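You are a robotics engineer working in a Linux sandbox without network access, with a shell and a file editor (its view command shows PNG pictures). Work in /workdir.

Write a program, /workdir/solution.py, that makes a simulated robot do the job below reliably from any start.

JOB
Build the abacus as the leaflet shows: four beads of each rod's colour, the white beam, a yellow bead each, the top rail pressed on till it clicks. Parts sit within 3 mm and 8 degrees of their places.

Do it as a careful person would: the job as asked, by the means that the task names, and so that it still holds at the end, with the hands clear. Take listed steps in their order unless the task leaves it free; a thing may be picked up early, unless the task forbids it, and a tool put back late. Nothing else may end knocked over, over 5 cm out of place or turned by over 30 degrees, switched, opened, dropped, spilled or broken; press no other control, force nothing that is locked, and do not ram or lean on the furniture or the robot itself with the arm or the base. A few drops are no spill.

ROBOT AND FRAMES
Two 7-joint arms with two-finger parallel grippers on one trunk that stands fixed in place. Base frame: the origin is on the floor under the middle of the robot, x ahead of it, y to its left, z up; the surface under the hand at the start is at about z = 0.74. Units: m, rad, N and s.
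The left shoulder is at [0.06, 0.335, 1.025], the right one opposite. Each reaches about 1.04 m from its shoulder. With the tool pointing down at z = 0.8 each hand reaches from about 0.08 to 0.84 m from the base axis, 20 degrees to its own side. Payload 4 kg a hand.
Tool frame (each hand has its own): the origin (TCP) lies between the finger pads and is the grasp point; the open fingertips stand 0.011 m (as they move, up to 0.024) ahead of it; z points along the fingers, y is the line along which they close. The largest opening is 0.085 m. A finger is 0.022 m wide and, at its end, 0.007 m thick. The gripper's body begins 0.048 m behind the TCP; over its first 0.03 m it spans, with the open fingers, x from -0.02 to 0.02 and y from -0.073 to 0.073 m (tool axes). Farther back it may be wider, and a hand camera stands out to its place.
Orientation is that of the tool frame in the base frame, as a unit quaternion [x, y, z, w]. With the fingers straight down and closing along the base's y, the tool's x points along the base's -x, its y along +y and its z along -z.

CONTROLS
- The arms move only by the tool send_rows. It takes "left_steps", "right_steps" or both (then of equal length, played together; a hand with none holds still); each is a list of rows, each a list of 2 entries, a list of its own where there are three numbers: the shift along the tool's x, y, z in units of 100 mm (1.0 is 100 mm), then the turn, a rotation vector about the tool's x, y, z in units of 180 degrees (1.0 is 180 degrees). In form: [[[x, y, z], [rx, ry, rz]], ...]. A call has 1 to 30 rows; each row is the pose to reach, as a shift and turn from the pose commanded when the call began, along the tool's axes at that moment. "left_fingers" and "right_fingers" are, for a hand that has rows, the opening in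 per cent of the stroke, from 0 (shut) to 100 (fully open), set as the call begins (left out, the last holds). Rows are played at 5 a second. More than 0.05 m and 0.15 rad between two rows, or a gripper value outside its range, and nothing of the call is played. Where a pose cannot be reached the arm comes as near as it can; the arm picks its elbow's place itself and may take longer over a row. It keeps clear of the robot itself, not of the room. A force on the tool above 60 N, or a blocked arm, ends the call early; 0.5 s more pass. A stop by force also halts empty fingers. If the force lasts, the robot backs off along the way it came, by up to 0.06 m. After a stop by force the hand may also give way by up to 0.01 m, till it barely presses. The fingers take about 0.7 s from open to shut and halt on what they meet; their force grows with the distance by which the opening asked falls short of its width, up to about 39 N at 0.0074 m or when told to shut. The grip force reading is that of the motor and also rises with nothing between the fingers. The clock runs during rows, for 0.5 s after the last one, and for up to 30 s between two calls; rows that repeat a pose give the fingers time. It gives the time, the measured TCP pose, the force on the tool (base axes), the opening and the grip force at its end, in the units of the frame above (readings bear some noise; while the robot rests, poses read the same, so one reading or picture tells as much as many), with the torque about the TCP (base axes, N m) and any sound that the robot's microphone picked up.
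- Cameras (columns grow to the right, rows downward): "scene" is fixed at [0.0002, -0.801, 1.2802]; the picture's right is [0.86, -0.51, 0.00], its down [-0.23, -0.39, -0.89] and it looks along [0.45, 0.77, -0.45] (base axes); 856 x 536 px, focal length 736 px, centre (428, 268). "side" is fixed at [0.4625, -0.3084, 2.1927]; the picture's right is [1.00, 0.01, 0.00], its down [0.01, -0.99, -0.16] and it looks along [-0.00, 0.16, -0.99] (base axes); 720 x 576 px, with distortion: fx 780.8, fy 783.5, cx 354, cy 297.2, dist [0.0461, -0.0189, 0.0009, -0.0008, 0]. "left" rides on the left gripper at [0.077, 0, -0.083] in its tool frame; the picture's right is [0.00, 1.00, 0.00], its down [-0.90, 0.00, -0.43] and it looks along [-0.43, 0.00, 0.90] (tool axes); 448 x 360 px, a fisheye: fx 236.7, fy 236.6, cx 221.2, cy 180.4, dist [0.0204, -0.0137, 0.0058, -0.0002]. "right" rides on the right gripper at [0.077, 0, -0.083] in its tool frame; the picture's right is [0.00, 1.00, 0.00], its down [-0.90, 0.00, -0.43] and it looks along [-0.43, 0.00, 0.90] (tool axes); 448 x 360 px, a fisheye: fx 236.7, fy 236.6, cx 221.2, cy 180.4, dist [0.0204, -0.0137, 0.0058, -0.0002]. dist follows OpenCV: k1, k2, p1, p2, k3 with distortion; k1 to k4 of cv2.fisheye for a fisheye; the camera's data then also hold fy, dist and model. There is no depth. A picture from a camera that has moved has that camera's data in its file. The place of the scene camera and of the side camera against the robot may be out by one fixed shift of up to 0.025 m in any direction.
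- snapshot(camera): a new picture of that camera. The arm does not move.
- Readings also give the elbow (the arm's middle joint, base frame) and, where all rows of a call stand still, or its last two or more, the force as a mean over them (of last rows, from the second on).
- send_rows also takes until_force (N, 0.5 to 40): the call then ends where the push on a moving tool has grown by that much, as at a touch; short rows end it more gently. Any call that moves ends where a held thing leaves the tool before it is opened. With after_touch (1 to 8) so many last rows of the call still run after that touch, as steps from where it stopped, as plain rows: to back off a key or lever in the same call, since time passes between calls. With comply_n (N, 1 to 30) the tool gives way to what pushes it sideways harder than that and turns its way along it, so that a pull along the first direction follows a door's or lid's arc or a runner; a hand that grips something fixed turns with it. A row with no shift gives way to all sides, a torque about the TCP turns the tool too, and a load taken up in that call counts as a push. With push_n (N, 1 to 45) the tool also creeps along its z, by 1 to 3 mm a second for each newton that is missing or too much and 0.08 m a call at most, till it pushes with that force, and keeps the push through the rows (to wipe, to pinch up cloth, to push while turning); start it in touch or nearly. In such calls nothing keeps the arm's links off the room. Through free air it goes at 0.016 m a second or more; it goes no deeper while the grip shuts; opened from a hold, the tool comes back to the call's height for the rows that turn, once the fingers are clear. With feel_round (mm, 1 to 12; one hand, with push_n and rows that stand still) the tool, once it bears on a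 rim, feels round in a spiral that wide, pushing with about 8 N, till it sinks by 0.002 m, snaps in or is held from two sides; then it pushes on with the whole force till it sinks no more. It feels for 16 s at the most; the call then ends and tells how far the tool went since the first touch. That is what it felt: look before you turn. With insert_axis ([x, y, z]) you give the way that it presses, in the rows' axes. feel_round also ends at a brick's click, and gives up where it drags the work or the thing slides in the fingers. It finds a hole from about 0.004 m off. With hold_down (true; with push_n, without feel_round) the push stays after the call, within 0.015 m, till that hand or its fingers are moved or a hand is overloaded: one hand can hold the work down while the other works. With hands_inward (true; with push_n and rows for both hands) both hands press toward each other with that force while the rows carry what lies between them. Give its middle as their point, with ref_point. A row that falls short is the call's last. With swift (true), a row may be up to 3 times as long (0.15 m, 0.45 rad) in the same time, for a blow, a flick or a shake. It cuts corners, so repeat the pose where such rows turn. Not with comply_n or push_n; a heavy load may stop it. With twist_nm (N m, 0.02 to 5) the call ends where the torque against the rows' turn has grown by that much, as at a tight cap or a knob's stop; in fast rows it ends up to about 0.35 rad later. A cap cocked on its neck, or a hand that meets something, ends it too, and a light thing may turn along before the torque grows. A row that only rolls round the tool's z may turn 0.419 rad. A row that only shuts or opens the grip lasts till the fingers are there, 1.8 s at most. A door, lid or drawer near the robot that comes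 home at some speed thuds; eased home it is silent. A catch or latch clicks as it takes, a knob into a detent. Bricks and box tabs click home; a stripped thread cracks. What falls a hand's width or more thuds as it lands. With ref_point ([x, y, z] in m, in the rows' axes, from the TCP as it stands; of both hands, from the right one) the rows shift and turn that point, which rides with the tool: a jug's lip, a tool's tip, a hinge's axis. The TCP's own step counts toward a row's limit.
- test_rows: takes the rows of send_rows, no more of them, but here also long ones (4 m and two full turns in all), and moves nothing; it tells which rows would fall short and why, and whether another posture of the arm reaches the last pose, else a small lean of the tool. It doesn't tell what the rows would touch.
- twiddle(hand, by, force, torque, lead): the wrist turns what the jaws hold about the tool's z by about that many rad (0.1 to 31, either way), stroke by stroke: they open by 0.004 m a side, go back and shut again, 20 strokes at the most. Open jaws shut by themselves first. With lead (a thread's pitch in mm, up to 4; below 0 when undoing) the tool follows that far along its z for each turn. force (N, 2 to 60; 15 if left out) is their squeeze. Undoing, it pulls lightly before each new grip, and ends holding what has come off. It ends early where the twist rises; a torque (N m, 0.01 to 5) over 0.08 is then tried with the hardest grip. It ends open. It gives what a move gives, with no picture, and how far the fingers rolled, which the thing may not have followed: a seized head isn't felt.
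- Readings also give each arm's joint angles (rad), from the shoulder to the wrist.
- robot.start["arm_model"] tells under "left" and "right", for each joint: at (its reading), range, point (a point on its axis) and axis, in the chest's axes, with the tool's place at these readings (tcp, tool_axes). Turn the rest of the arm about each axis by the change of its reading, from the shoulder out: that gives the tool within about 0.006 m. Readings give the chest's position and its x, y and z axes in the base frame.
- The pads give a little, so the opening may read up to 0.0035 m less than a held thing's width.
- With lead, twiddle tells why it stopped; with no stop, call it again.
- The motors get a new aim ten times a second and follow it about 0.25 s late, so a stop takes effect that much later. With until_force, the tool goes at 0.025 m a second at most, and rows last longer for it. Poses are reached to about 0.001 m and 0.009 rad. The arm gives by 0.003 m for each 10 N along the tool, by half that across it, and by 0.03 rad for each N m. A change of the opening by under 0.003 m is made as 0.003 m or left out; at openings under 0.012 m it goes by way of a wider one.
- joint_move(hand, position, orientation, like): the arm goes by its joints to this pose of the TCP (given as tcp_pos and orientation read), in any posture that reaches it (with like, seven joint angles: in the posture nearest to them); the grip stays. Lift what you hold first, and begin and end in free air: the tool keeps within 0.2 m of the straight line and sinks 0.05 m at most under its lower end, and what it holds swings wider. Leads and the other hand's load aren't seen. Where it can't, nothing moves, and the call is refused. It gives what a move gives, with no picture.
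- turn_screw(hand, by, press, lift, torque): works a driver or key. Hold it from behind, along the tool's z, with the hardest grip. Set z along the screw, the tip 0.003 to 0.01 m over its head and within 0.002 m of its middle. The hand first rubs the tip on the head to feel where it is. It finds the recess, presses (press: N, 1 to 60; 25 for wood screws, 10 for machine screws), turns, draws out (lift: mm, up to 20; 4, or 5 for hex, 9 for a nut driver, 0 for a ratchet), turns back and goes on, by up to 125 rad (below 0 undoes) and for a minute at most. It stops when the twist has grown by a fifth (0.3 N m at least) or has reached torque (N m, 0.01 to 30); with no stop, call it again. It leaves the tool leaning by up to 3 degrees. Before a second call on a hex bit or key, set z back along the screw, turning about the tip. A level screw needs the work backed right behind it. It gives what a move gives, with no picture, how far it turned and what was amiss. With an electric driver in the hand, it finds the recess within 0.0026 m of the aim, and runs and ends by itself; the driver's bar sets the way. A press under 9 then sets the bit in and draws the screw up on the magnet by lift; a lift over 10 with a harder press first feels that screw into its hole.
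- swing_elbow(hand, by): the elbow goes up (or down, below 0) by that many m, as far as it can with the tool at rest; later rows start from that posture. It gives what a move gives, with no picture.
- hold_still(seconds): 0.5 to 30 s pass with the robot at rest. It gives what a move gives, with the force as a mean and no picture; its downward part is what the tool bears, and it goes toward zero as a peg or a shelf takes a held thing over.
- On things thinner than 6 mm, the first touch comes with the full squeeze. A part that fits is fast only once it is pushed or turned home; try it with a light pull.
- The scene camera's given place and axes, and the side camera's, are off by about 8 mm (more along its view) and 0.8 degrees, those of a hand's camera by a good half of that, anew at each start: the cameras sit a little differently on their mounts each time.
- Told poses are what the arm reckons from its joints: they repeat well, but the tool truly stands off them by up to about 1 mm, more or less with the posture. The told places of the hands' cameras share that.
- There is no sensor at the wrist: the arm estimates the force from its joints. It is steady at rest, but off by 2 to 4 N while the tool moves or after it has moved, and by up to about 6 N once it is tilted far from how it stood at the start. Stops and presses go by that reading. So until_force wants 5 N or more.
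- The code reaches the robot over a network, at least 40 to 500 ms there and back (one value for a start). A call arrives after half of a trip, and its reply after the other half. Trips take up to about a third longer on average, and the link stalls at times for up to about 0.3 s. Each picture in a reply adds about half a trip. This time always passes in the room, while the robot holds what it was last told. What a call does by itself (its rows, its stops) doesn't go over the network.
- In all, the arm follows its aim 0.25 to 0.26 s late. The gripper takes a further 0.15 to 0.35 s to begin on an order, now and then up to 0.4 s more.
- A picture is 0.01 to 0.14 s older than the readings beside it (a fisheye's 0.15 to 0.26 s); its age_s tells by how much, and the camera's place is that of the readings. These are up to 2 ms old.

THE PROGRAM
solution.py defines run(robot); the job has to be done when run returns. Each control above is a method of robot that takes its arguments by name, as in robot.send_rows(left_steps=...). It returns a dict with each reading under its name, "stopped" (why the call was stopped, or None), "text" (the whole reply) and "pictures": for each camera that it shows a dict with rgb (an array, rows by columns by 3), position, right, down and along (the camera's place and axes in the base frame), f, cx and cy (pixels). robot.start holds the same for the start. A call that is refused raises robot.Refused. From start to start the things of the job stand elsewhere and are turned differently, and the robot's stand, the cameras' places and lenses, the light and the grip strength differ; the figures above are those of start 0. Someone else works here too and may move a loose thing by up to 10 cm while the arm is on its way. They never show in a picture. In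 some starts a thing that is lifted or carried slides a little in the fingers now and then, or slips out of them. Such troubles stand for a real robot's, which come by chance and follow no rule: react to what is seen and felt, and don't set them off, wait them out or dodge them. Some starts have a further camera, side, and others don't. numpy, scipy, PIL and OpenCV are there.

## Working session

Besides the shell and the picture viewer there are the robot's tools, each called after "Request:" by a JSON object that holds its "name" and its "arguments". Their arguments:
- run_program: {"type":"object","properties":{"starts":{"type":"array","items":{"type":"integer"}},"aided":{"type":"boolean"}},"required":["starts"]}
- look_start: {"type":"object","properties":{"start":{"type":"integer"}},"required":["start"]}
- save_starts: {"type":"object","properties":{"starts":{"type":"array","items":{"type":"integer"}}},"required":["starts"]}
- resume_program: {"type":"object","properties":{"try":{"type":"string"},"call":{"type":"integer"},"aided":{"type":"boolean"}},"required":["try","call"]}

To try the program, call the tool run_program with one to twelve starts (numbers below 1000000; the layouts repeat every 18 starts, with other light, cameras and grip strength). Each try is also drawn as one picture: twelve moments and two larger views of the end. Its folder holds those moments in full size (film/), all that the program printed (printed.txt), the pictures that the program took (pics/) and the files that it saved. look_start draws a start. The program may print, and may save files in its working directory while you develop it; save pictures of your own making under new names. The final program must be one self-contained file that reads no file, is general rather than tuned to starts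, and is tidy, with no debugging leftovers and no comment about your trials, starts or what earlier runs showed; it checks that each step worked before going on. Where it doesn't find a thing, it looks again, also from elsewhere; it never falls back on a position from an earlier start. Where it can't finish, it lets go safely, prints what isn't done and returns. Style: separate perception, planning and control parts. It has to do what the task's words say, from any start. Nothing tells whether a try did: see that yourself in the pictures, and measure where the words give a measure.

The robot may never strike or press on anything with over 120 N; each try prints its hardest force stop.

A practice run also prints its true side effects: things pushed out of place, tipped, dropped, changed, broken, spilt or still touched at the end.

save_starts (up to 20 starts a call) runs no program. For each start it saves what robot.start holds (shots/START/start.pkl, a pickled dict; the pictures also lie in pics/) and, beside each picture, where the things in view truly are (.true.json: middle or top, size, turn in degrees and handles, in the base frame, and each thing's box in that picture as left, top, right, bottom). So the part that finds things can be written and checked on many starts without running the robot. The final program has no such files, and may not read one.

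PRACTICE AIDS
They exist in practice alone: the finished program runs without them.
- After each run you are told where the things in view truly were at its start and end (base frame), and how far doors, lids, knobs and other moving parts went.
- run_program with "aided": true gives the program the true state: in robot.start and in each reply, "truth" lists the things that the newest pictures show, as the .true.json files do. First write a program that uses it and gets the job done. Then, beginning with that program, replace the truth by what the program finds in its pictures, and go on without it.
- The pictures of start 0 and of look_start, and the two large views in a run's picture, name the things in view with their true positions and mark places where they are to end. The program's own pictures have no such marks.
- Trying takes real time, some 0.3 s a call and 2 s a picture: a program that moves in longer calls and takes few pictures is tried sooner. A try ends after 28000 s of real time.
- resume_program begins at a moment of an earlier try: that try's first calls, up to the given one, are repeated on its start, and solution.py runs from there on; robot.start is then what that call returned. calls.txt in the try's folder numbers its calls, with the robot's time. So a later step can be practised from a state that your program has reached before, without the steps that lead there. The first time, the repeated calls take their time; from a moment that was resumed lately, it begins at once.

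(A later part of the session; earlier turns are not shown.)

View /workdir/dev/m_side0.png

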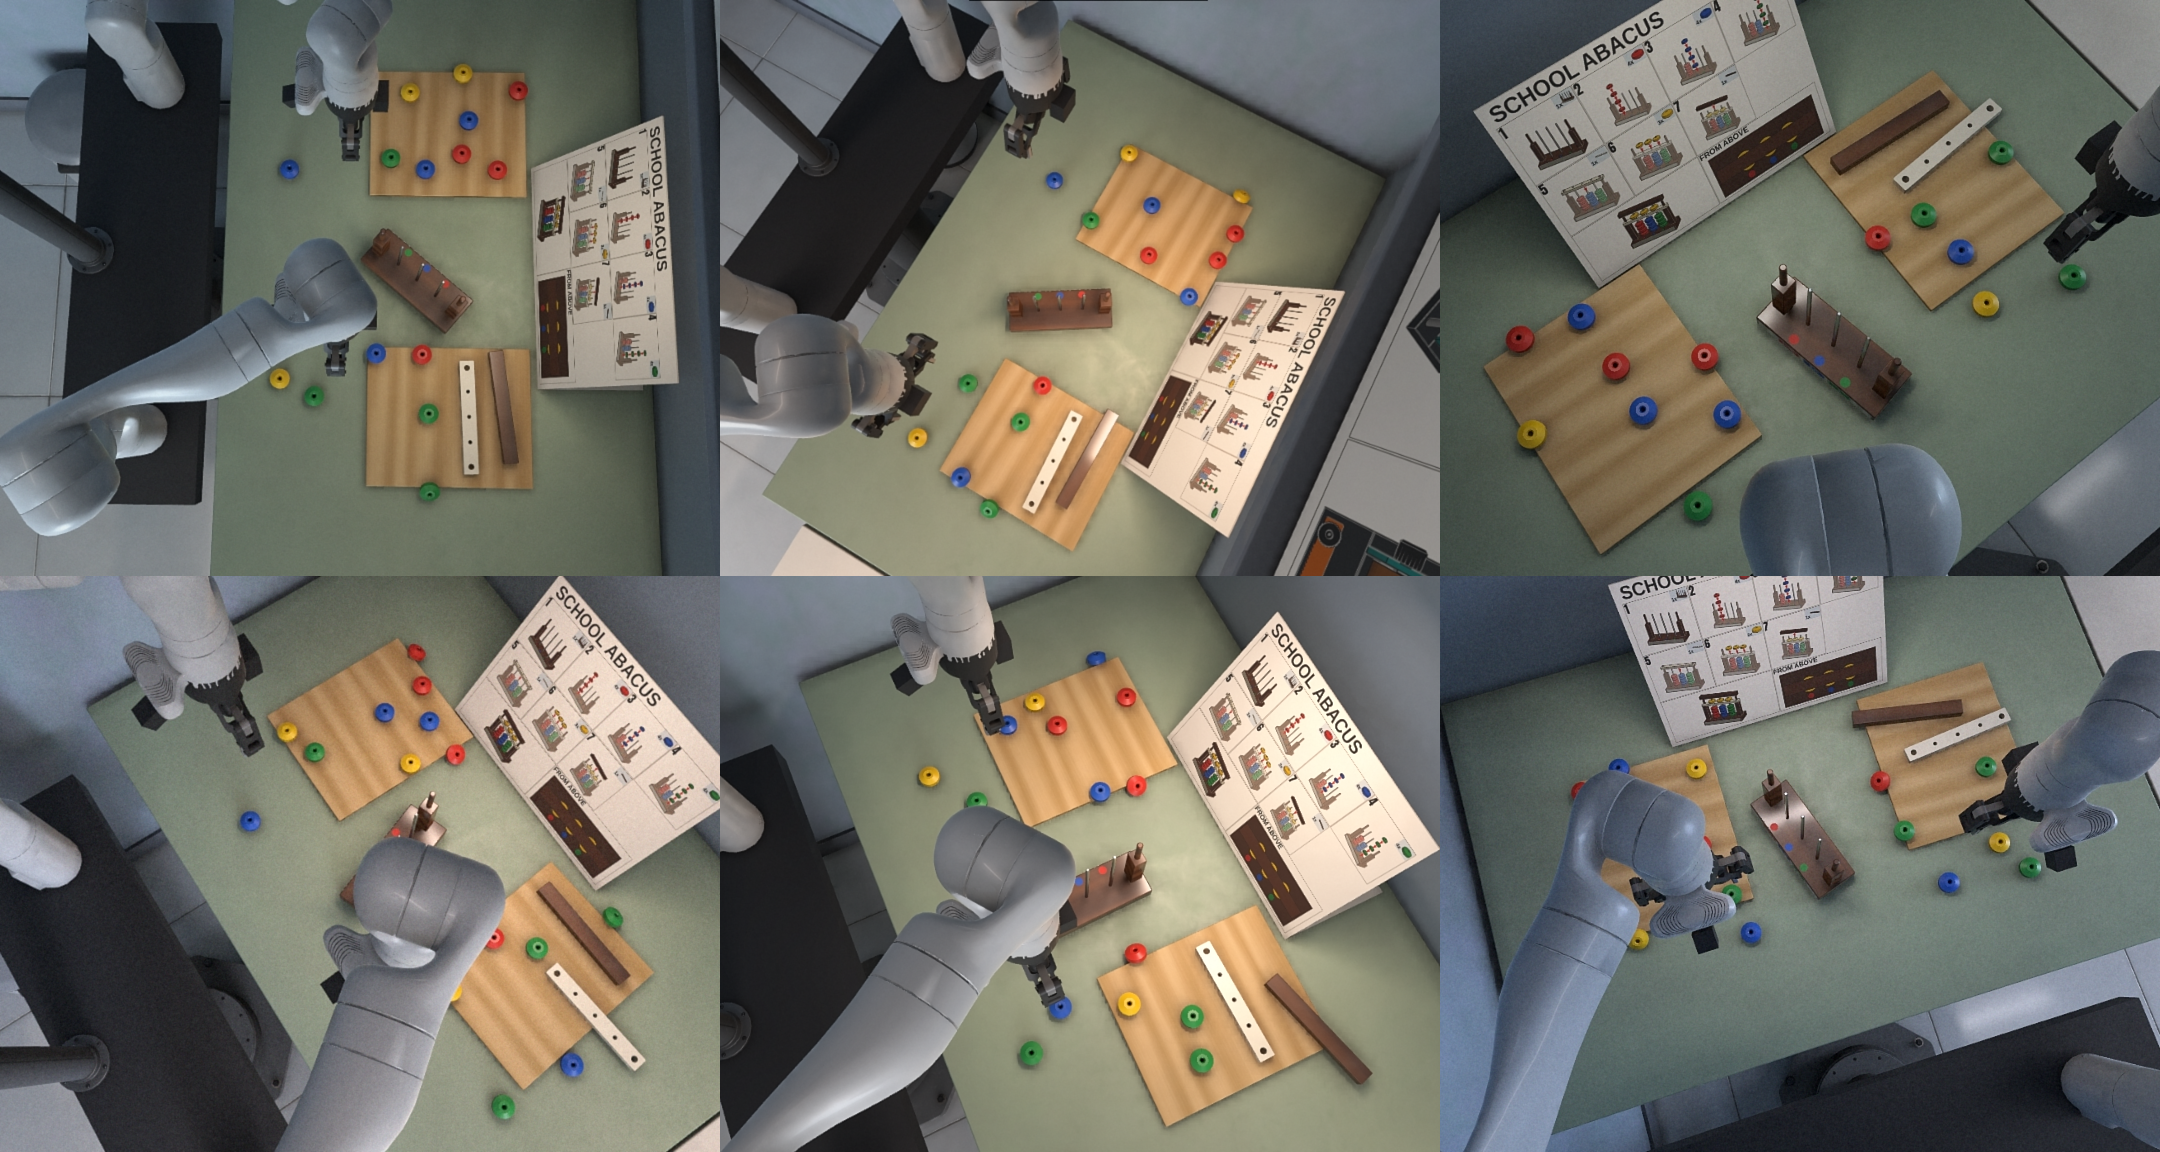

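View /workdir/dev/m_scene0.png

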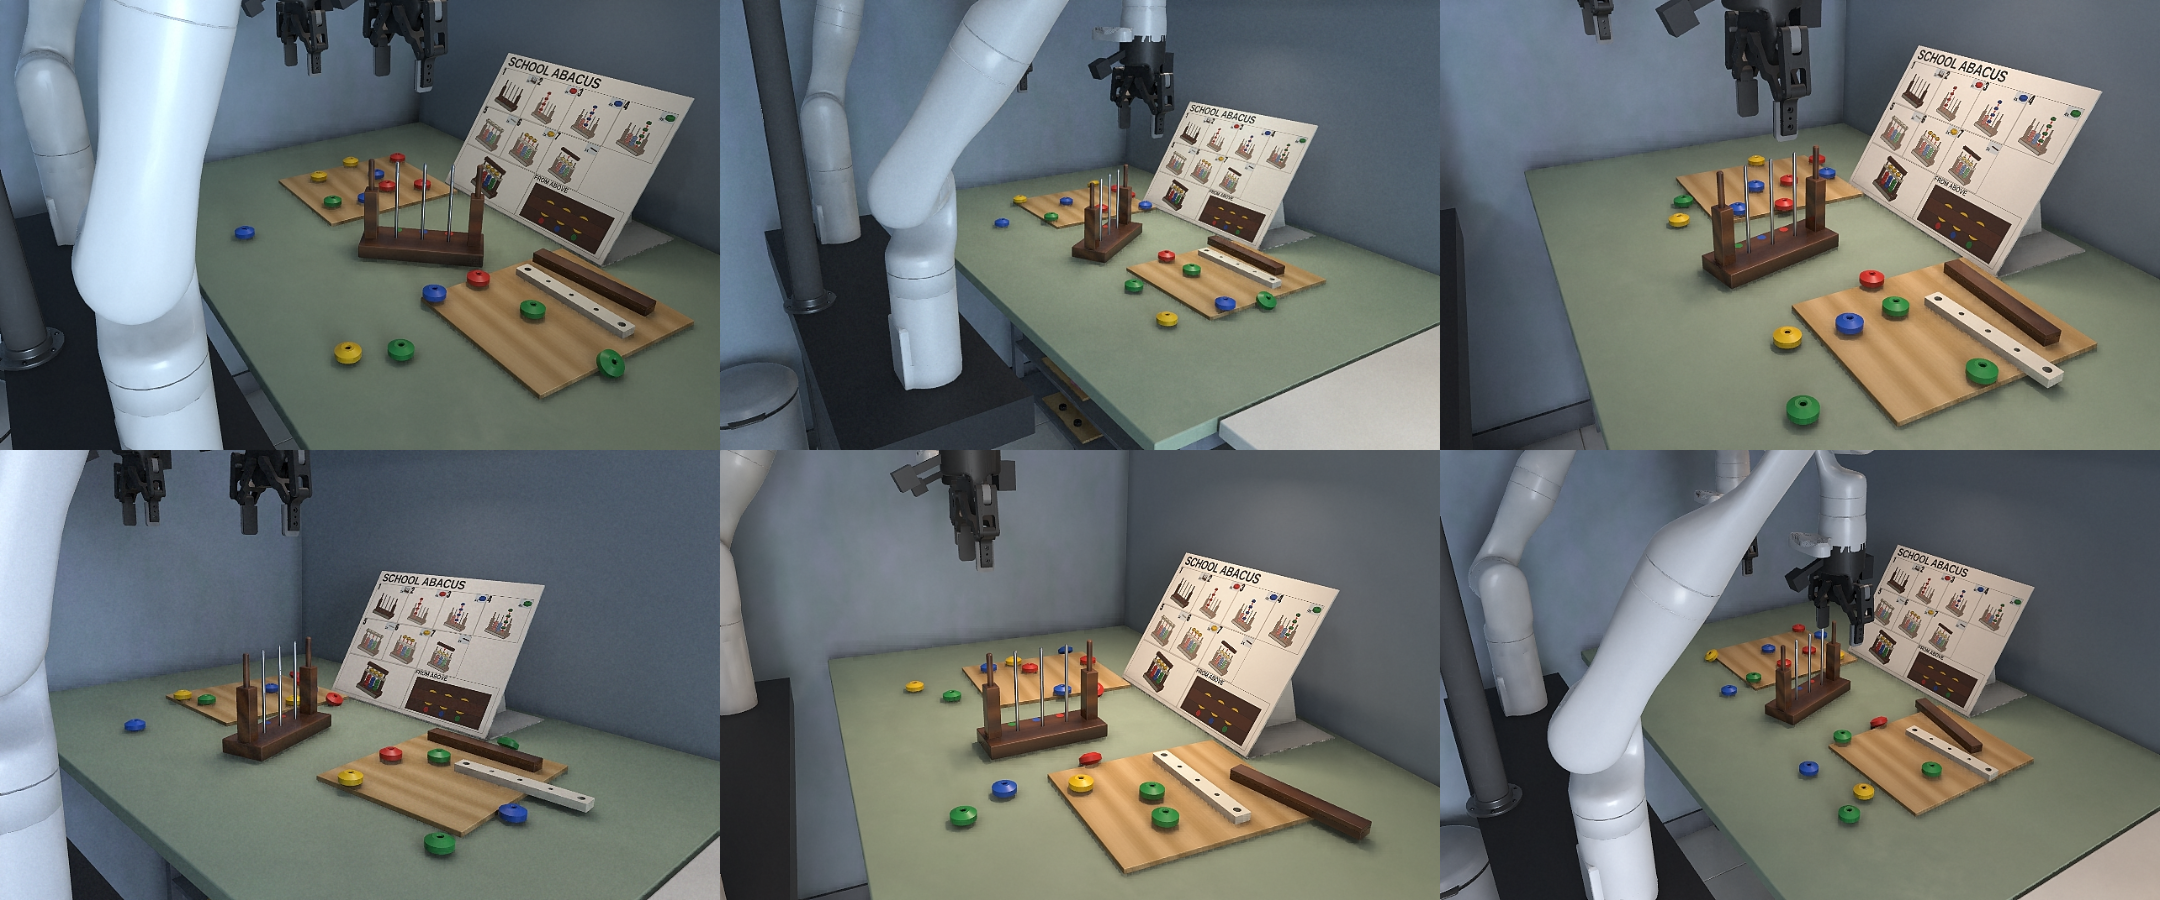

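```bash
cd /workdir; python3 -c "
import cv2,numpy as np
ims=[cv2.imread(f'shots/{i}/pics/000_side.png') for i in range(6,18)]
ims=[cv2.resize(m,(500,400),interpolation=cv2.INTER_AREA) for m in ims]
cv2.imwrite('dev/a.png',np.vstack([np.hstack(ims[i:i+4]) for i in (0,4,8)]))
m=cv2.imread('shots/2/pics/000_side.png')
a=cv2.resize(m[0:300,20:410],None,fx=3,fy=3,interpolation=cv2.INTER_CUBIC)
m=cv2.imread('shots/2/pics/000_scene.png')
b=cv2.resize(m[40:340,290:800],None,fx=3,fy=3,interpolation=cv2.INTER_CUBIC)
cv2.imwrite('dev/b.png',b)
"
```

```text
(no output)
```

View /workdir/dev/a.png

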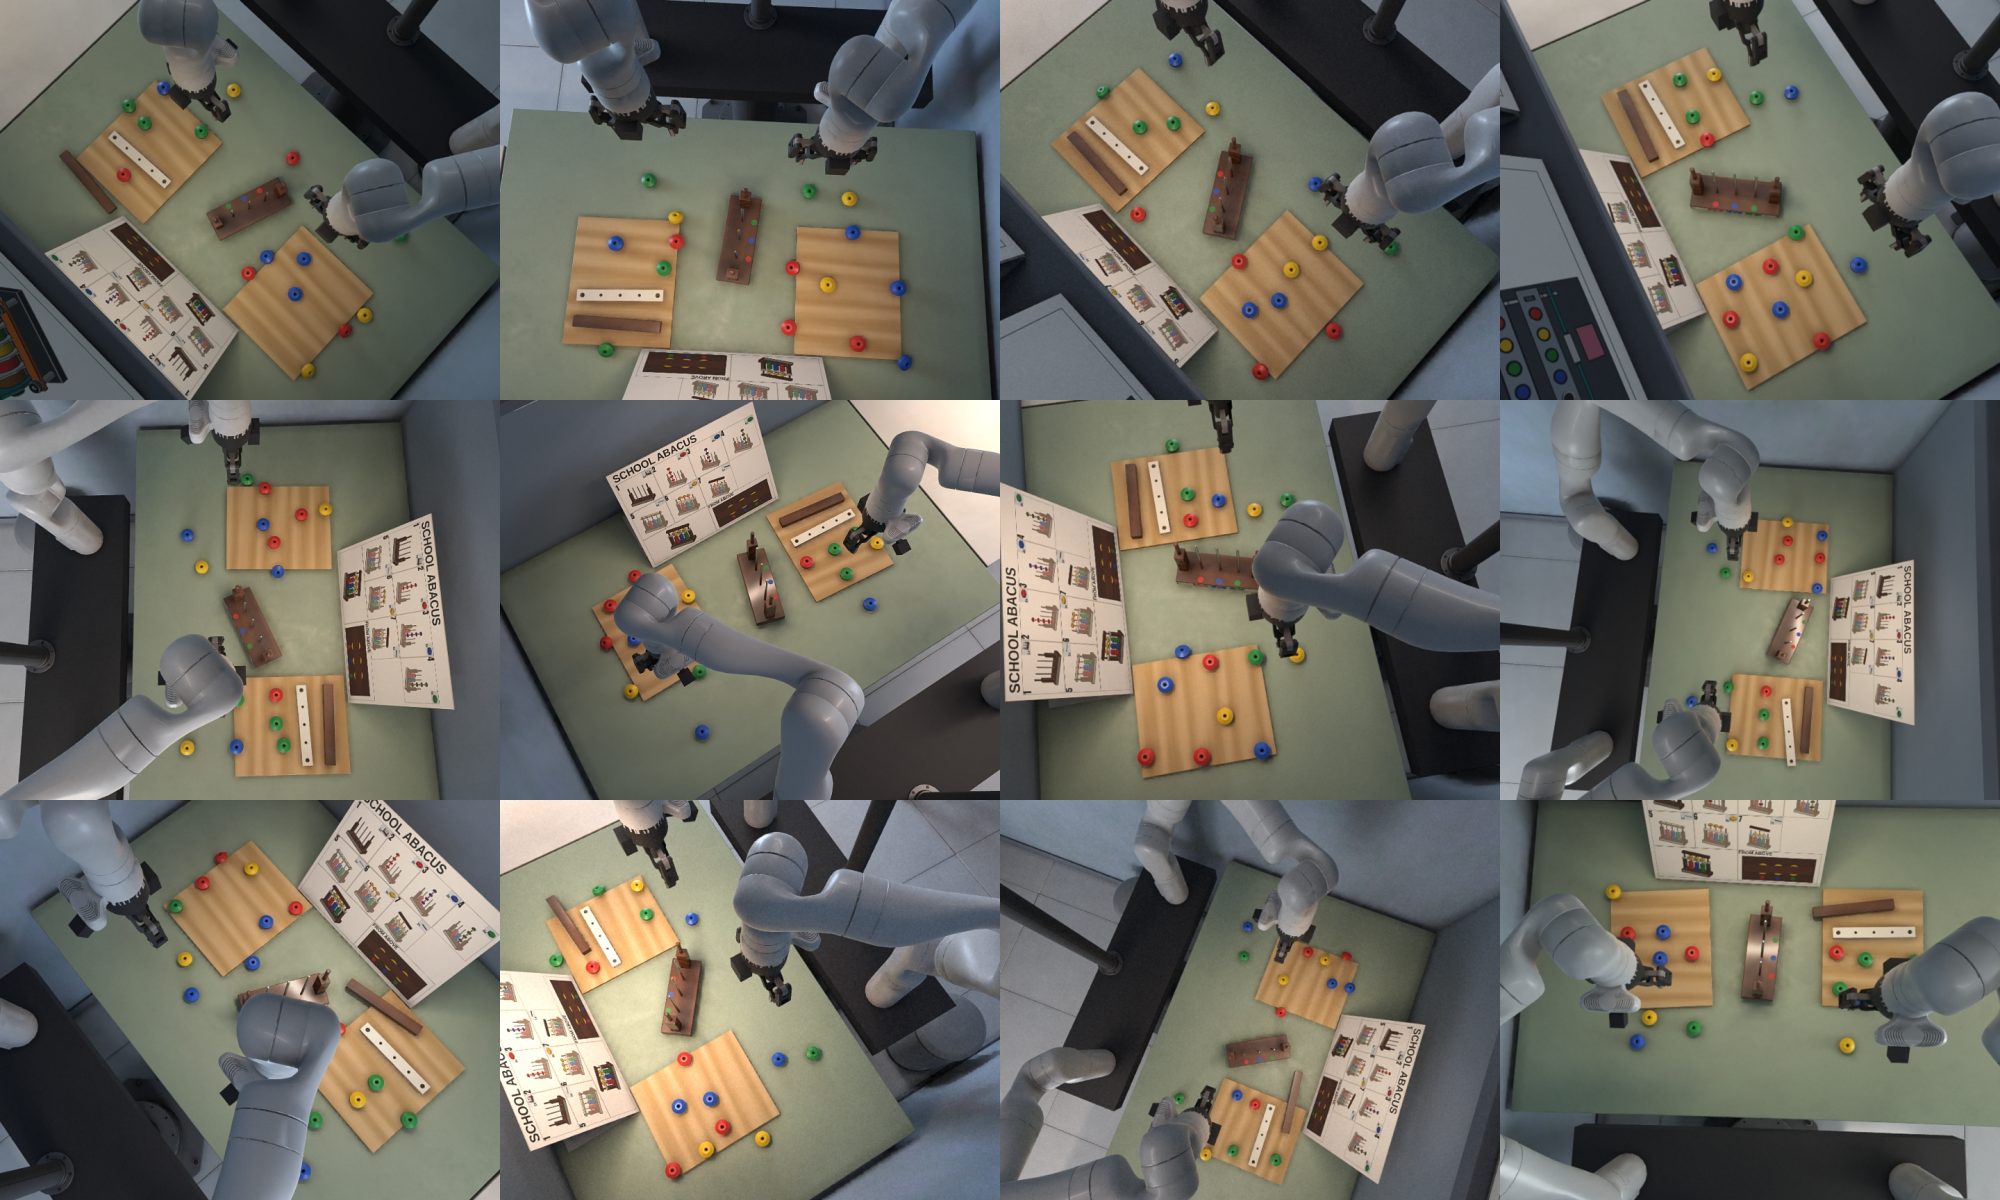

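View /workdir/dev/b.png

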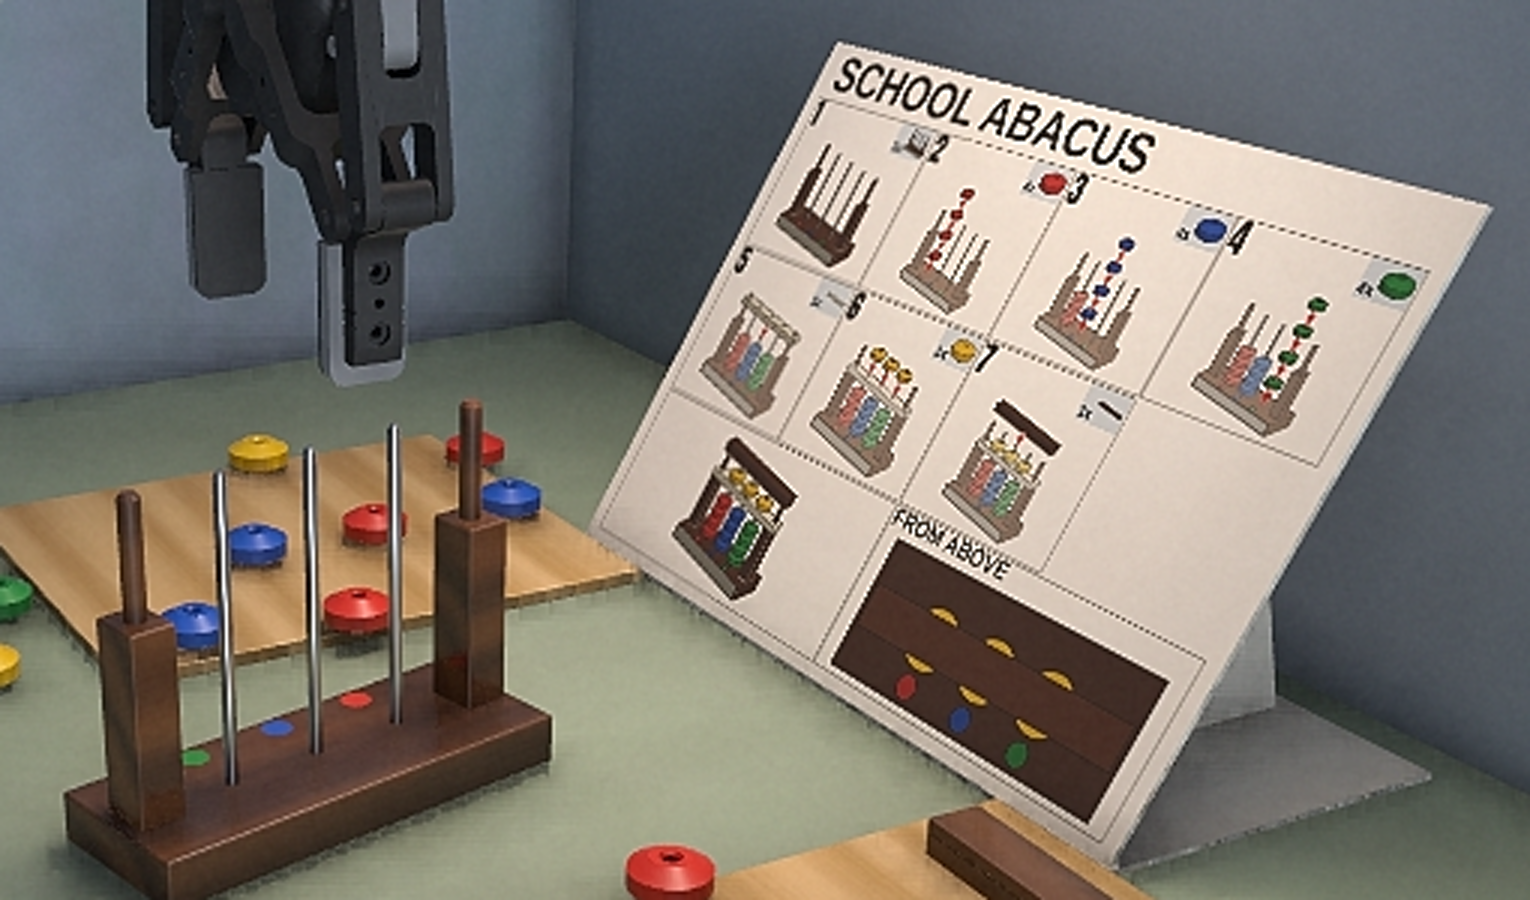

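```bash
cd /workdir; cat > solution.py <<'E'
import numpy as np, pickle, time
from scipy.spatial.transform import Rotation as Rot
LOG=[]
def pose(r,h): return np.array(r[h+'_tcp_pos']), Rot.from_quat(r[h+'_orientation']).as_matrix()
def down(yaw,tilt=0.):
    return Rot.from_euler('z',yaw).as_matrix()@np.diag([-1.,1,-1])@Rot.from_euler('y',tilt).as_matrix()
class B:
    def __init__(s,robot): s.r=robot; s.last=robot.start
    def go(s,h,p,R,**kw):
        p0,R0=pose(s.last,h)
        d=R0.T@(np.array(p)-p0); w=Rot.from_matrix(R0.T@R).as_rotvec()
        n=int(max(1,np.ceil(np.linalg.norm(d)/0.04),np.ceil(np.linalg.norm(w)/0.14)))
        rows=[[list(d*k/n*10),list(w*k/n/np.pi)] for k in range(1,n+1)]
        rows+= [rows[-1]]
        t=time.time()
        s.last=s.r.send_rows(**{h+'_steps':rows},**kw)
        p1,R1=pose(s.last,h)
        print('go',h,n,'wall',round(time.time()-t,2),'clock',s.last['clock'],'err',np.round((p1-p)*1000,2),np.round(Rot.from_matrix(R.T@R1).as_rotvec(),4),s.last['stopped'],list(s.last.get('pictures',{})),s.last[h+'_joint angles'])
        LOG.append(('go',s.last))
    def snap(s,c):
        t=time.time()
        s.last=s.r.snapshot(camera=c); LOG.append(('snap',s.last))
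        print('snap wall',round(time.time()-t,2),s.last['clock'])
def run(robot):
    b=B(robot)
    print(robot.start['truth'])
    print([a for a in dir(robot) if not a.startswith('_')])
    b.go('left',[0.40,0.40,1.05],down(0))
    print(b.last['text']); print(b.last.keys())
    c=np.array([0.608,0.019]); yaw=np.radians(13)
    b.go('right',[0.6,0.0,1.05],down(yaw)); b.snap('right')
    print(b.last['text']); print(b.last.keys())
    b.go('right',[*c,0.96],down(yaw)); b.snap('right')
    b.go('right',[*c,0.96],down(yaw+np.pi/4)); b.snap('right')
    b.go('right',[*c,0.96],down(yaw+np.pi/2)); b.snap('right')
    b.go('right',[*(c+[0.01,-0.04]),0.94],down(yaw+np.pi/2)); b.snap('right')
    b.go('right',[*(c+[0.01,-0.04]),0.94],down(yaw+np.pi/2,-0.4)); b.snap('right')
    b.go('right',[*(c+[0.02,-0.08]),0.94],down(yaw+np.pi/2,0.5)); b.snap('right')
    b.go('right',[0.6,-0.3,0.95],down(0)); b.snap('right')
    b.go('right',[0.68,-0.3,0.83],down(0)); b.snap('right')
    b.go('right',[0.55,-0.28,0.82],down(0)); b.snap('right')
    print(robot.test_rows(right_steps=[[[0,0,0],[0,0,0.5]],[[0,0,0],[0,0,0.99]]]))
    print(robot.test_rows(right_steps=[[[0,0,0],[0,0,-0.5]],[[0,0,0],[0,0,-0.99]]]))
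    print(robot.test_rows(right_steps=[[[-3,0,0],[0,0,0]]]))
    pickle.dump(LOG,open('log.pkl','wb'))
E
```

```text
(no output)
```

Request:
{"name": "run_program", "arguments": {"starts": [2], "aided": true}}

```text
start 2: the program crashed; ended at 5 s after 3 calls; force stops 0; side effects: none; picture: runs/002_start2/film.png
truly, at the start (base frame, m): abacus base middle [0.608, 0.019, 0.824], turned -167.0 degrees; red bead middle [0.76, 0.27, 0.757], turned -160.0 degrees; red bead middle [0.869, 0.354, 0.757], turned -103.0 degrees; red bead middle [0.7, 0.167, 0.757], turned -139.0 degrees; red bead middle [0.697, -0.129, 0.757], turned -154.0 degrees; yellow bead middle [0.748, 0.406, 0.757], turned 145.0 degrees; blue bead middle [0.847, 0.271, 0.757], turned 47.0 degrees; blue bead middle [0.688, 0.273, 0.757], turned 150.0 degrees; blue bead middle [0.618, 0.187, 0.757], turned -18.0 degrees; blue bead middle [0.611, -0.21, 0.757], turned 170.0 degrees; yellow bead middle [0.514, 0.206, 0.749], turned -30.0 degrees; green bead middle [0.686, -0.204, 0.757], turned 67.0 degrees; green bead middle [0.546, 0.284, 0.749], turned 51.0 degrees; green bead middle [0.696, -0.359, 0.757], turned 75.0 degrees; green bead middle [0.491, -0.314, 0.749], turned 121.0 degrees; yellow bead middle [0.532, -0.191, 0.749], turned -87.0 degrees
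truly, at the end (base frame, m): abacus base middle [0.608, 0.019, 0.824], turned -167.0 degrees; red bead middle [0.76, 0.27, 0.757], turned -160.0 degrees; red bead middle [0.869, 0.354, 0.757], turned -103.0 degrees; red bead middle [0.7, 0.167, 0.757], turned -139.0 degrees; red bead middle [0.697, -0.129, 0.757], turned -154.0 degrees; yellow bead middle [0.748, 0.406, 0.757], turned 145.0 degrees; blue bead middle [0.847, 0.271, 0.757], turned 47.0 degrees; blue bead middle [0.688, 0.273, 0.757], turned 150.0 degrees; blue bead middle [0.618, 0.187, 0.757], turned -18.0 degrees; blue bead middle [0.611, -0.21, 0.757], turned 170.0 degrees; yellow bead middle [0.514, 0.206, 0.749], turned -30.0 degrees; green bead middle [0.686, -0.204, 0.757], turned 67.0 degrees; green bead middle [0.546, 0.284, 0.749], turned 51.0 degrees; green bead middle [0.696, -0.359, 0.757], turned 75.0 degrees; green bead middle [0.491, -0.314, 0.749], turned 121.0 degrees; yellow bead middle [0.532, -0.191, 0.749], turned -87.0 degrees
: 'green bead', 'centre': [0.696, -0.359, 0.757], 'size': [0.036, 0.036, 0.018], 'yaw': 75.0, 'tilt': 0, 'foot_top_z': [0.748, 0.766]}, {'name': 'green bead', 'centre': [0.491, -0.314, 0.749], 'size': [0.036, 0.036, 0.018], 'yaw': 121.0, 'tilt': 0, 'foot_top_z': [0.74, 0.758]}, {'name': 'yellow bead', 'centre': [0.532, -0.191, 0.749], 'size': [0.036, 0.036, 0.018], 'yaw': -87.0, 'tilt': 0, 'foot_top_z': [0.74, 0.758]}]
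['Refused', 'start']
go left 6 wall 1.55 clock 2.5 err [-0.3 -0.4  0. ] [ 0.    -0.002  0.004] None [] [-1.148, 0.271, -1.183, 1.71, 0.258, 1.333, 3.063]
clock: 2.5
left_tcp_pos: [0.3997, 0.3996, 1.05]
left_orientation: [0.002, 1.0, 0.0, 0.001]
left_force: [0.3, -0.8, -2.5]
left_moment: [0.32, -0.04, -0.08]
left_width: 0.0853
left_grasp_force: 0.0
left_joint angles: [-1.148, 0.271, -1.183, 1.71, 0.258, 1.333, 3.063]
left_elbow: [0.0949, 0.4311, 1.4319]
right_tcp_pos: [0.4984, -0.217, 1.0435]
right_orientation: [0.0, 1.0, 0.0, 0.0]
right_force: [-0.1, 0.1, -0.1]
right_moment: [0.05, -0.01, 0.02]
right_width: 0.0853
right_grasp_force: 0.1
right_joint angles: [-0.387, 0.567, -1.094, 1.407, 0.501, 1.466, 2.449]
right_elbow: [0.2611, -0.4219, 1.383]
left joints allow a turn about the tool's z of: [0.873, -6.283]
chest position: [-0.0001, -0.0001, 1.0248]
chest axes: [[1.0, 0.0001, 0.0], [-0.0001, 1.0, 0.0], [0.0, 0.0, 1.0]]
dict_keys(['stopped', 'text', 'clock', 'left_tcp_pos', 'left_orientation', 'left_force', 'left_moment', 'left_width', 'left_grasp_force', 'left_joint angles', 'left_elbow', 'right_tcp_pos', 'right_orientation', 'right_force', 'right_moment', 'right_width', 'right_grasp_force', 'right_joint angles', 'right_elbow', "left joints allow a turn about the tool's z of", 'chest position', 'chest axes', 'truth', 'pictures'])
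go right 6 wall 1.39 clock 4.8 err [-0.1 -0.1 -0.5] [ 0.0022 -0.0018  0.0045] None [] [0.386, 0.972, -0.892, 0.45, 0.737, 1.855, 2.62]
Traceback (most recent call last):
  File "solution.py", line 31, in run
    b.go('right',[0.6,0.0,1.05],down(yaw)); b.snap('right')
                                            ~~~~~~^^^^^^^^^
  File "solution.py", line 23, in snap
    print('snap wall',round(time.time()-t,2),s.last['clock'])
                                             ~~~~~~^^^^^^^^^
KeyError: 'clock'
```

```bash
cd /workdir; python3 - <<'E'
s=open('solution.py').read()
s=s.replace("""        s.last=s.r.snapshot(camera=c); LOG.append(('snap',s.last))
        print('snap wall',round(time.time()-t,2),s.last['clock'])""","""        r=s.r.snapshot(camera=c); LOG.append(('snap',r,s.last))
        print('snap wall',round(time.time()-t,2),list(r),r['text'])""")
s=s.replace("    print(robot.start['truth'])\n","").replace("    print(b.last['text']); print(b.last.keys())\n","")
s=s.replace("[0.6,0.0,1.05]","[0.56,0.0,1.02]")
s=s.replace("    pickle.dump(LOG,open('log.pkl','wb'))\n","").replace("    print(robot.test_rows(right_steps=[[[0,0,0],[0,0,0.5]]","    pickle.dump(LOG,open('log.pkl','wb'))\n    print(robot.test_rows(right_steps=[[[0,0,0],[0,0,0.5]]")
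open('solution.py','w').write(s)
E
```

```text
(no output)
```

Request:
{"name": "run_program", "arguments": {"starts": [2]}}

```text
start 2: the program ran to its end; ended at 19 s after 24 calls; force stops 0; side effects: none; picture: runs/003_start2/film.png
truly, at the start (base frame, m): abacus base middle [0.608, 0.019, 0.824], turned -167.0 degrees; red bead middle [0.76, 0.27, 0.757], turned -160.0 degrees; red bead middle [0.869, 0.354, 0.757], turned -103.0 degrees; red bead middle [0.7, 0.167, 0.757], turned -139.0 degrees; red bead middle [0.697, -0.129, 0.757], turned -154.0 degrees; yellow bead middle [0.748, 0.406, 0.757], turned 145.0 degrees; blue bead middle [0.847, 0.271, 0.757], turned 47.0 degrees; blue bead middle [0.688, 0.273, 0.757], turned 150.0 degrees; blue bead middle [0.618, 0.187, 0.757], turned -18.0 degrees; blue bead middle [0.611, -0.21, 0.757], turned 170.0 degrees; yellow bead middle [0.514, 0.206, 0.749], turned -30.0 degrees; green bead middle [0.686, -0.204, 0.757], turned 67.0 degrees; green bead middle [0.546, 0.284, 0.749], turned 51.0 degrees; green bead middle [0.696, -0.359, 0.757], turned 75.0 degrees; green bead middle [0.491, -0.314, 0.749], turned 121.0 degrees; yellow bead middle [0.532, -0.191, 0.749], turned -87.0 degrees
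truly, at the end (base frame, m): abacus base middle [0.608, 0.019, 0.824], turned -167.0 degrees; red bead middle [0.76, 0.27, 0.757], turned -160.0 degrees; red bead middle [0.869, 0.354, 0.757], turned -103.0 degrees; red bead middle [0.7, 0.167, 0.757], turned -139.0 degrees; red bead middle [0.697, -0.129, 0.757], turned -154.0 degrees; yellow bead middle [0.748, 0.406, 0.757], turned 145.0 degrees; blue bead middle [0.847, 0.271, 0.757], turned 47.0 degrees; blue bead middle [0.688, 0.273, 0.757], turned 150.0 degrees; blue bead middle [0.618, 0.187, 0.757], turned -18.0 degrees; blue bead middle [0.611, -0.21, 0.757], turned 170.0 degrees; yellow bead middle [0.514, 0.206, 0.749], turned -30.0 degrees; green bead middle [0.686, -0.204, 0.757], turned 67.0 degrees; green bead middle [0.546, 0.284, 0.749], turned 51.0 degrees; green bead middle [0.696, -0.359, 0.757], turned 75.0 degrees; green bead middle [0.491, -0.314, 0.749], turned 121.0 degrees; yellow bead middle [0.532, -0.191, 0.749], turned -87.0 degrees
1.52, 1.915, 3.058]
snap wall 0.59 ['stopped', 'text', 'taken', 'pictures'] taken
go right 7 wall 0.52 clock 9.7 err [-0.9 -0.1 -0.3] [ 0.0016 -0.0013  0.8847] None [] [0.3, 1.297, -1.854, 0.665, 1.621, 1.957, 3.058]
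snap wall 0.52 ['stopped', 'text', 'taken', 'pictures'] taken
go right 7 wall 0.55 clock 10.6 err [-11.4  39.4  19.9] [ 0.0032 -0.0026  0.8847] None [] [0.302, 1.309, -1.897, 0.674, 1.662, 1.974, 3.056]
snap wall 0.59 ['stopped', 'text', 'taken', 'pictures'] taken
go right 7 wall 0.54 clock 11.6 err [-11.2  37.9  18.5] [0.1805 0.3643 0.8624] None [] [0.293, 1.325, -1.937, 0.698, 1.693, 1.983, 3.054]
snap wall 0.58 ['stopped', 'text', 'taken', 'pictures'] taken
go right 8 wall 0.57 clock 12.5 err [-20.8  75.5  17.6] [-0.2132 -0.4799  0.8589] None [] [0.284, 1.326, -1.937, 0.709, 1.689, 1.983, 3.049]
snap wall 0.51 ['stopped', 'text', 'taken', 'pictures'] taken
go right 8 wall 1.41 clock 15.1 err [ 0.2 -0.3  1.2] [-0.002  0.006 -0.004] None [] [-0.501, 1.161, -1.637, 1.26, 1.19, 1.754, 2.339]
snap wall 0.52 ['stopped', 'text', 'taken', 'pictures'] taken
go right 4 wall 0.96 clock 16.8 err [ 0.3 -0.5 -0.9] [0.006 0.002 0.004] None [] [-0.386, 1.361, -1.501, 1.058, 1.358, 1.62, 2.468]
snap wall 0.61 ['stopped', 'text', 'taken', 'pictures'] taken
go right 4 wall 1.0 clock 18.6 err [-0.3 -0.5 -0.1] [-0.004 -0.006 -0.004] None [] [-0.565, 1.319, -1.548, 1.635, 1.325, 1.527, 2.082]
snap wall 0.56 ['stopped', 'text', 'taken', 'pictures'] taken
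{'stopped': None, 'text': 'every row is in reach', 'every row is in reach': '', 'pictures': {}}
{'stopped': None, 'text': 'right hand would fall short: row 1, 2 (row 1: joint 7 at its end (1 is at the shoulder); short by 0.001 m and 0.541 rad; another posture of the arm reaches the last pose)', 'right hand would fall short': 'row 1, 2 (row 1: joint 7 at its end (1 is at the shoulder); short by 0.001 m and 0.541 rad; another posture of the arm reaches the last pose)', 'pictures': {}}
{'stopped': None, 'text': 'right hand would fall short: row 1 (row 1: joint 4, 7 at its end (1 is at the shoulder); short by 0.064 m and 0.0 rad; no clear posture reaches the last pose from here; it does with the tool turned by [0.0, -0.524, 0.0] rad about the base axes)', 'right hand would fall short': 'row 1 (row 1: joint 4, 7 at its end (1 is at the shoulder); short by 0.064 m and 0.0 rad; no clear posture reaches the last pose from here; it does with the tool turned by [0.0, -0.524, 0.0] rad about the base axes)', 'pictures': {}}
```

```bash
cd /workdir; ls runs/003_start2 runs/003_start2/*/ | head -80; cut -c1-250 runs/003_start2/printed.txt | head -8; cut -c1-200 runs/003_start2/calls.txt | head -5; python3 -c "
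import cv2,numpy as np,glob
f=sorted(glob.glob('runs/003_start2/pics/*right.png'))
print(f)
ims=[cv2.imread(x) for x in f]
ims=[cv2.resize(ims[i],None,fx=2,fy=2,interpolation=cv2.INTER_CUBIC) for i in (-10,-9,-2,-1)]
cv2.imwrite('dev/a.png',np.vstack([np.hstack(ims[i:i+2]) for i in (0,2)]))
"
```

```text
runs/003_start2:
calls.txt
film
film.png
log.pkl
pics
printed.txt
solution.py

runs/003_start2/film/:
00_0s.png
01_0s.png
02_6s.png
03_6s.png
04_6s.png
05_12s.png
06_12s.png
07_17s.png
08_17s.png
09_17s.png
10_19s.png
11_19s.png

runs/003_start2/pics/:
000_left.json
000_left.png
000_right.json
000_right.png
000_scene.json
000_scene.png
000_side.json
000_side.png
003_right.json
003_right.png
006_right.json
006_right.png
008_right.json
008_right.png
010_right.json
010_right.png
012_right.json
012_right.png
015_right.json
015_right.png
017_right.json
017_right.png
019_right.json
019_right.png
022_right.json
022_right.png
024_right.json
024_right.png
['Refused', 'start']
go left 6 wall 1.4 clock 2.5 err [-0.2 -0.4  0.4] [ 0.    -0.002  0.004] None [] [-1.148, 0.269, -1.182, 1.71, 0.257, 1.333, 3.063]
go right 6 wall 1.15 clock 4.5 err [ 0.6 -0.2 -0.2] [-0.0042  0.0015  0.0045] None [] [0.272, 0.888, -0.944, 0.819, 0.679, 1.669, 2.456]
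snap wall 0.62 ['stopped', 'text', 'taken', 'pictures'] taken
go right 2 wall 0.8 clock 6.0 err [-0.2 -0.7 -0.1] [ 0.0042 -0.0015 -0.0057] None [] [0.344, 1.037, -0.885, 0.66, 0.737, 1.642, 2.536]
snap wall 0.66 ['stopped', 'text', 'taken', 'pictures'] taken
go right 6 wall 1.56 clock 8.7 err [-0.2  0.1 -0.3] [ 0.001  -0.0017  0.1082] None [] [0.293, 1.267, -1.749, 0.658, 1.52, 1.915, 3.058]
snap wall 0.59 ['stopped', 'text', 'taken', 'pictures'] taken
1 2.5 s send_rows
2 4.5 s send_rows
3 4.6 s snapshot
4 6.0 s send_rows
5 6.1 s snapshot
['runs/003_start2/pics/000_right.png', 'runs/003_start2/pics/003_right.png', 'runs/003_start2/pics/006_right.png', 'runs/003_start2/pics/008_right.png', 'runs/003_start2/pics/010_right.png', 'runs/003_start2/pics/012_right.png', 'runs/003_start2/pics/015_right.png', 'runs/003_start2/pics/017_right.png', 'runs/003_start2/pics/019_right.png', 'runs/003_start2/pics/022_right.png', 'runs/003_start2/pics/024_right.png']
```

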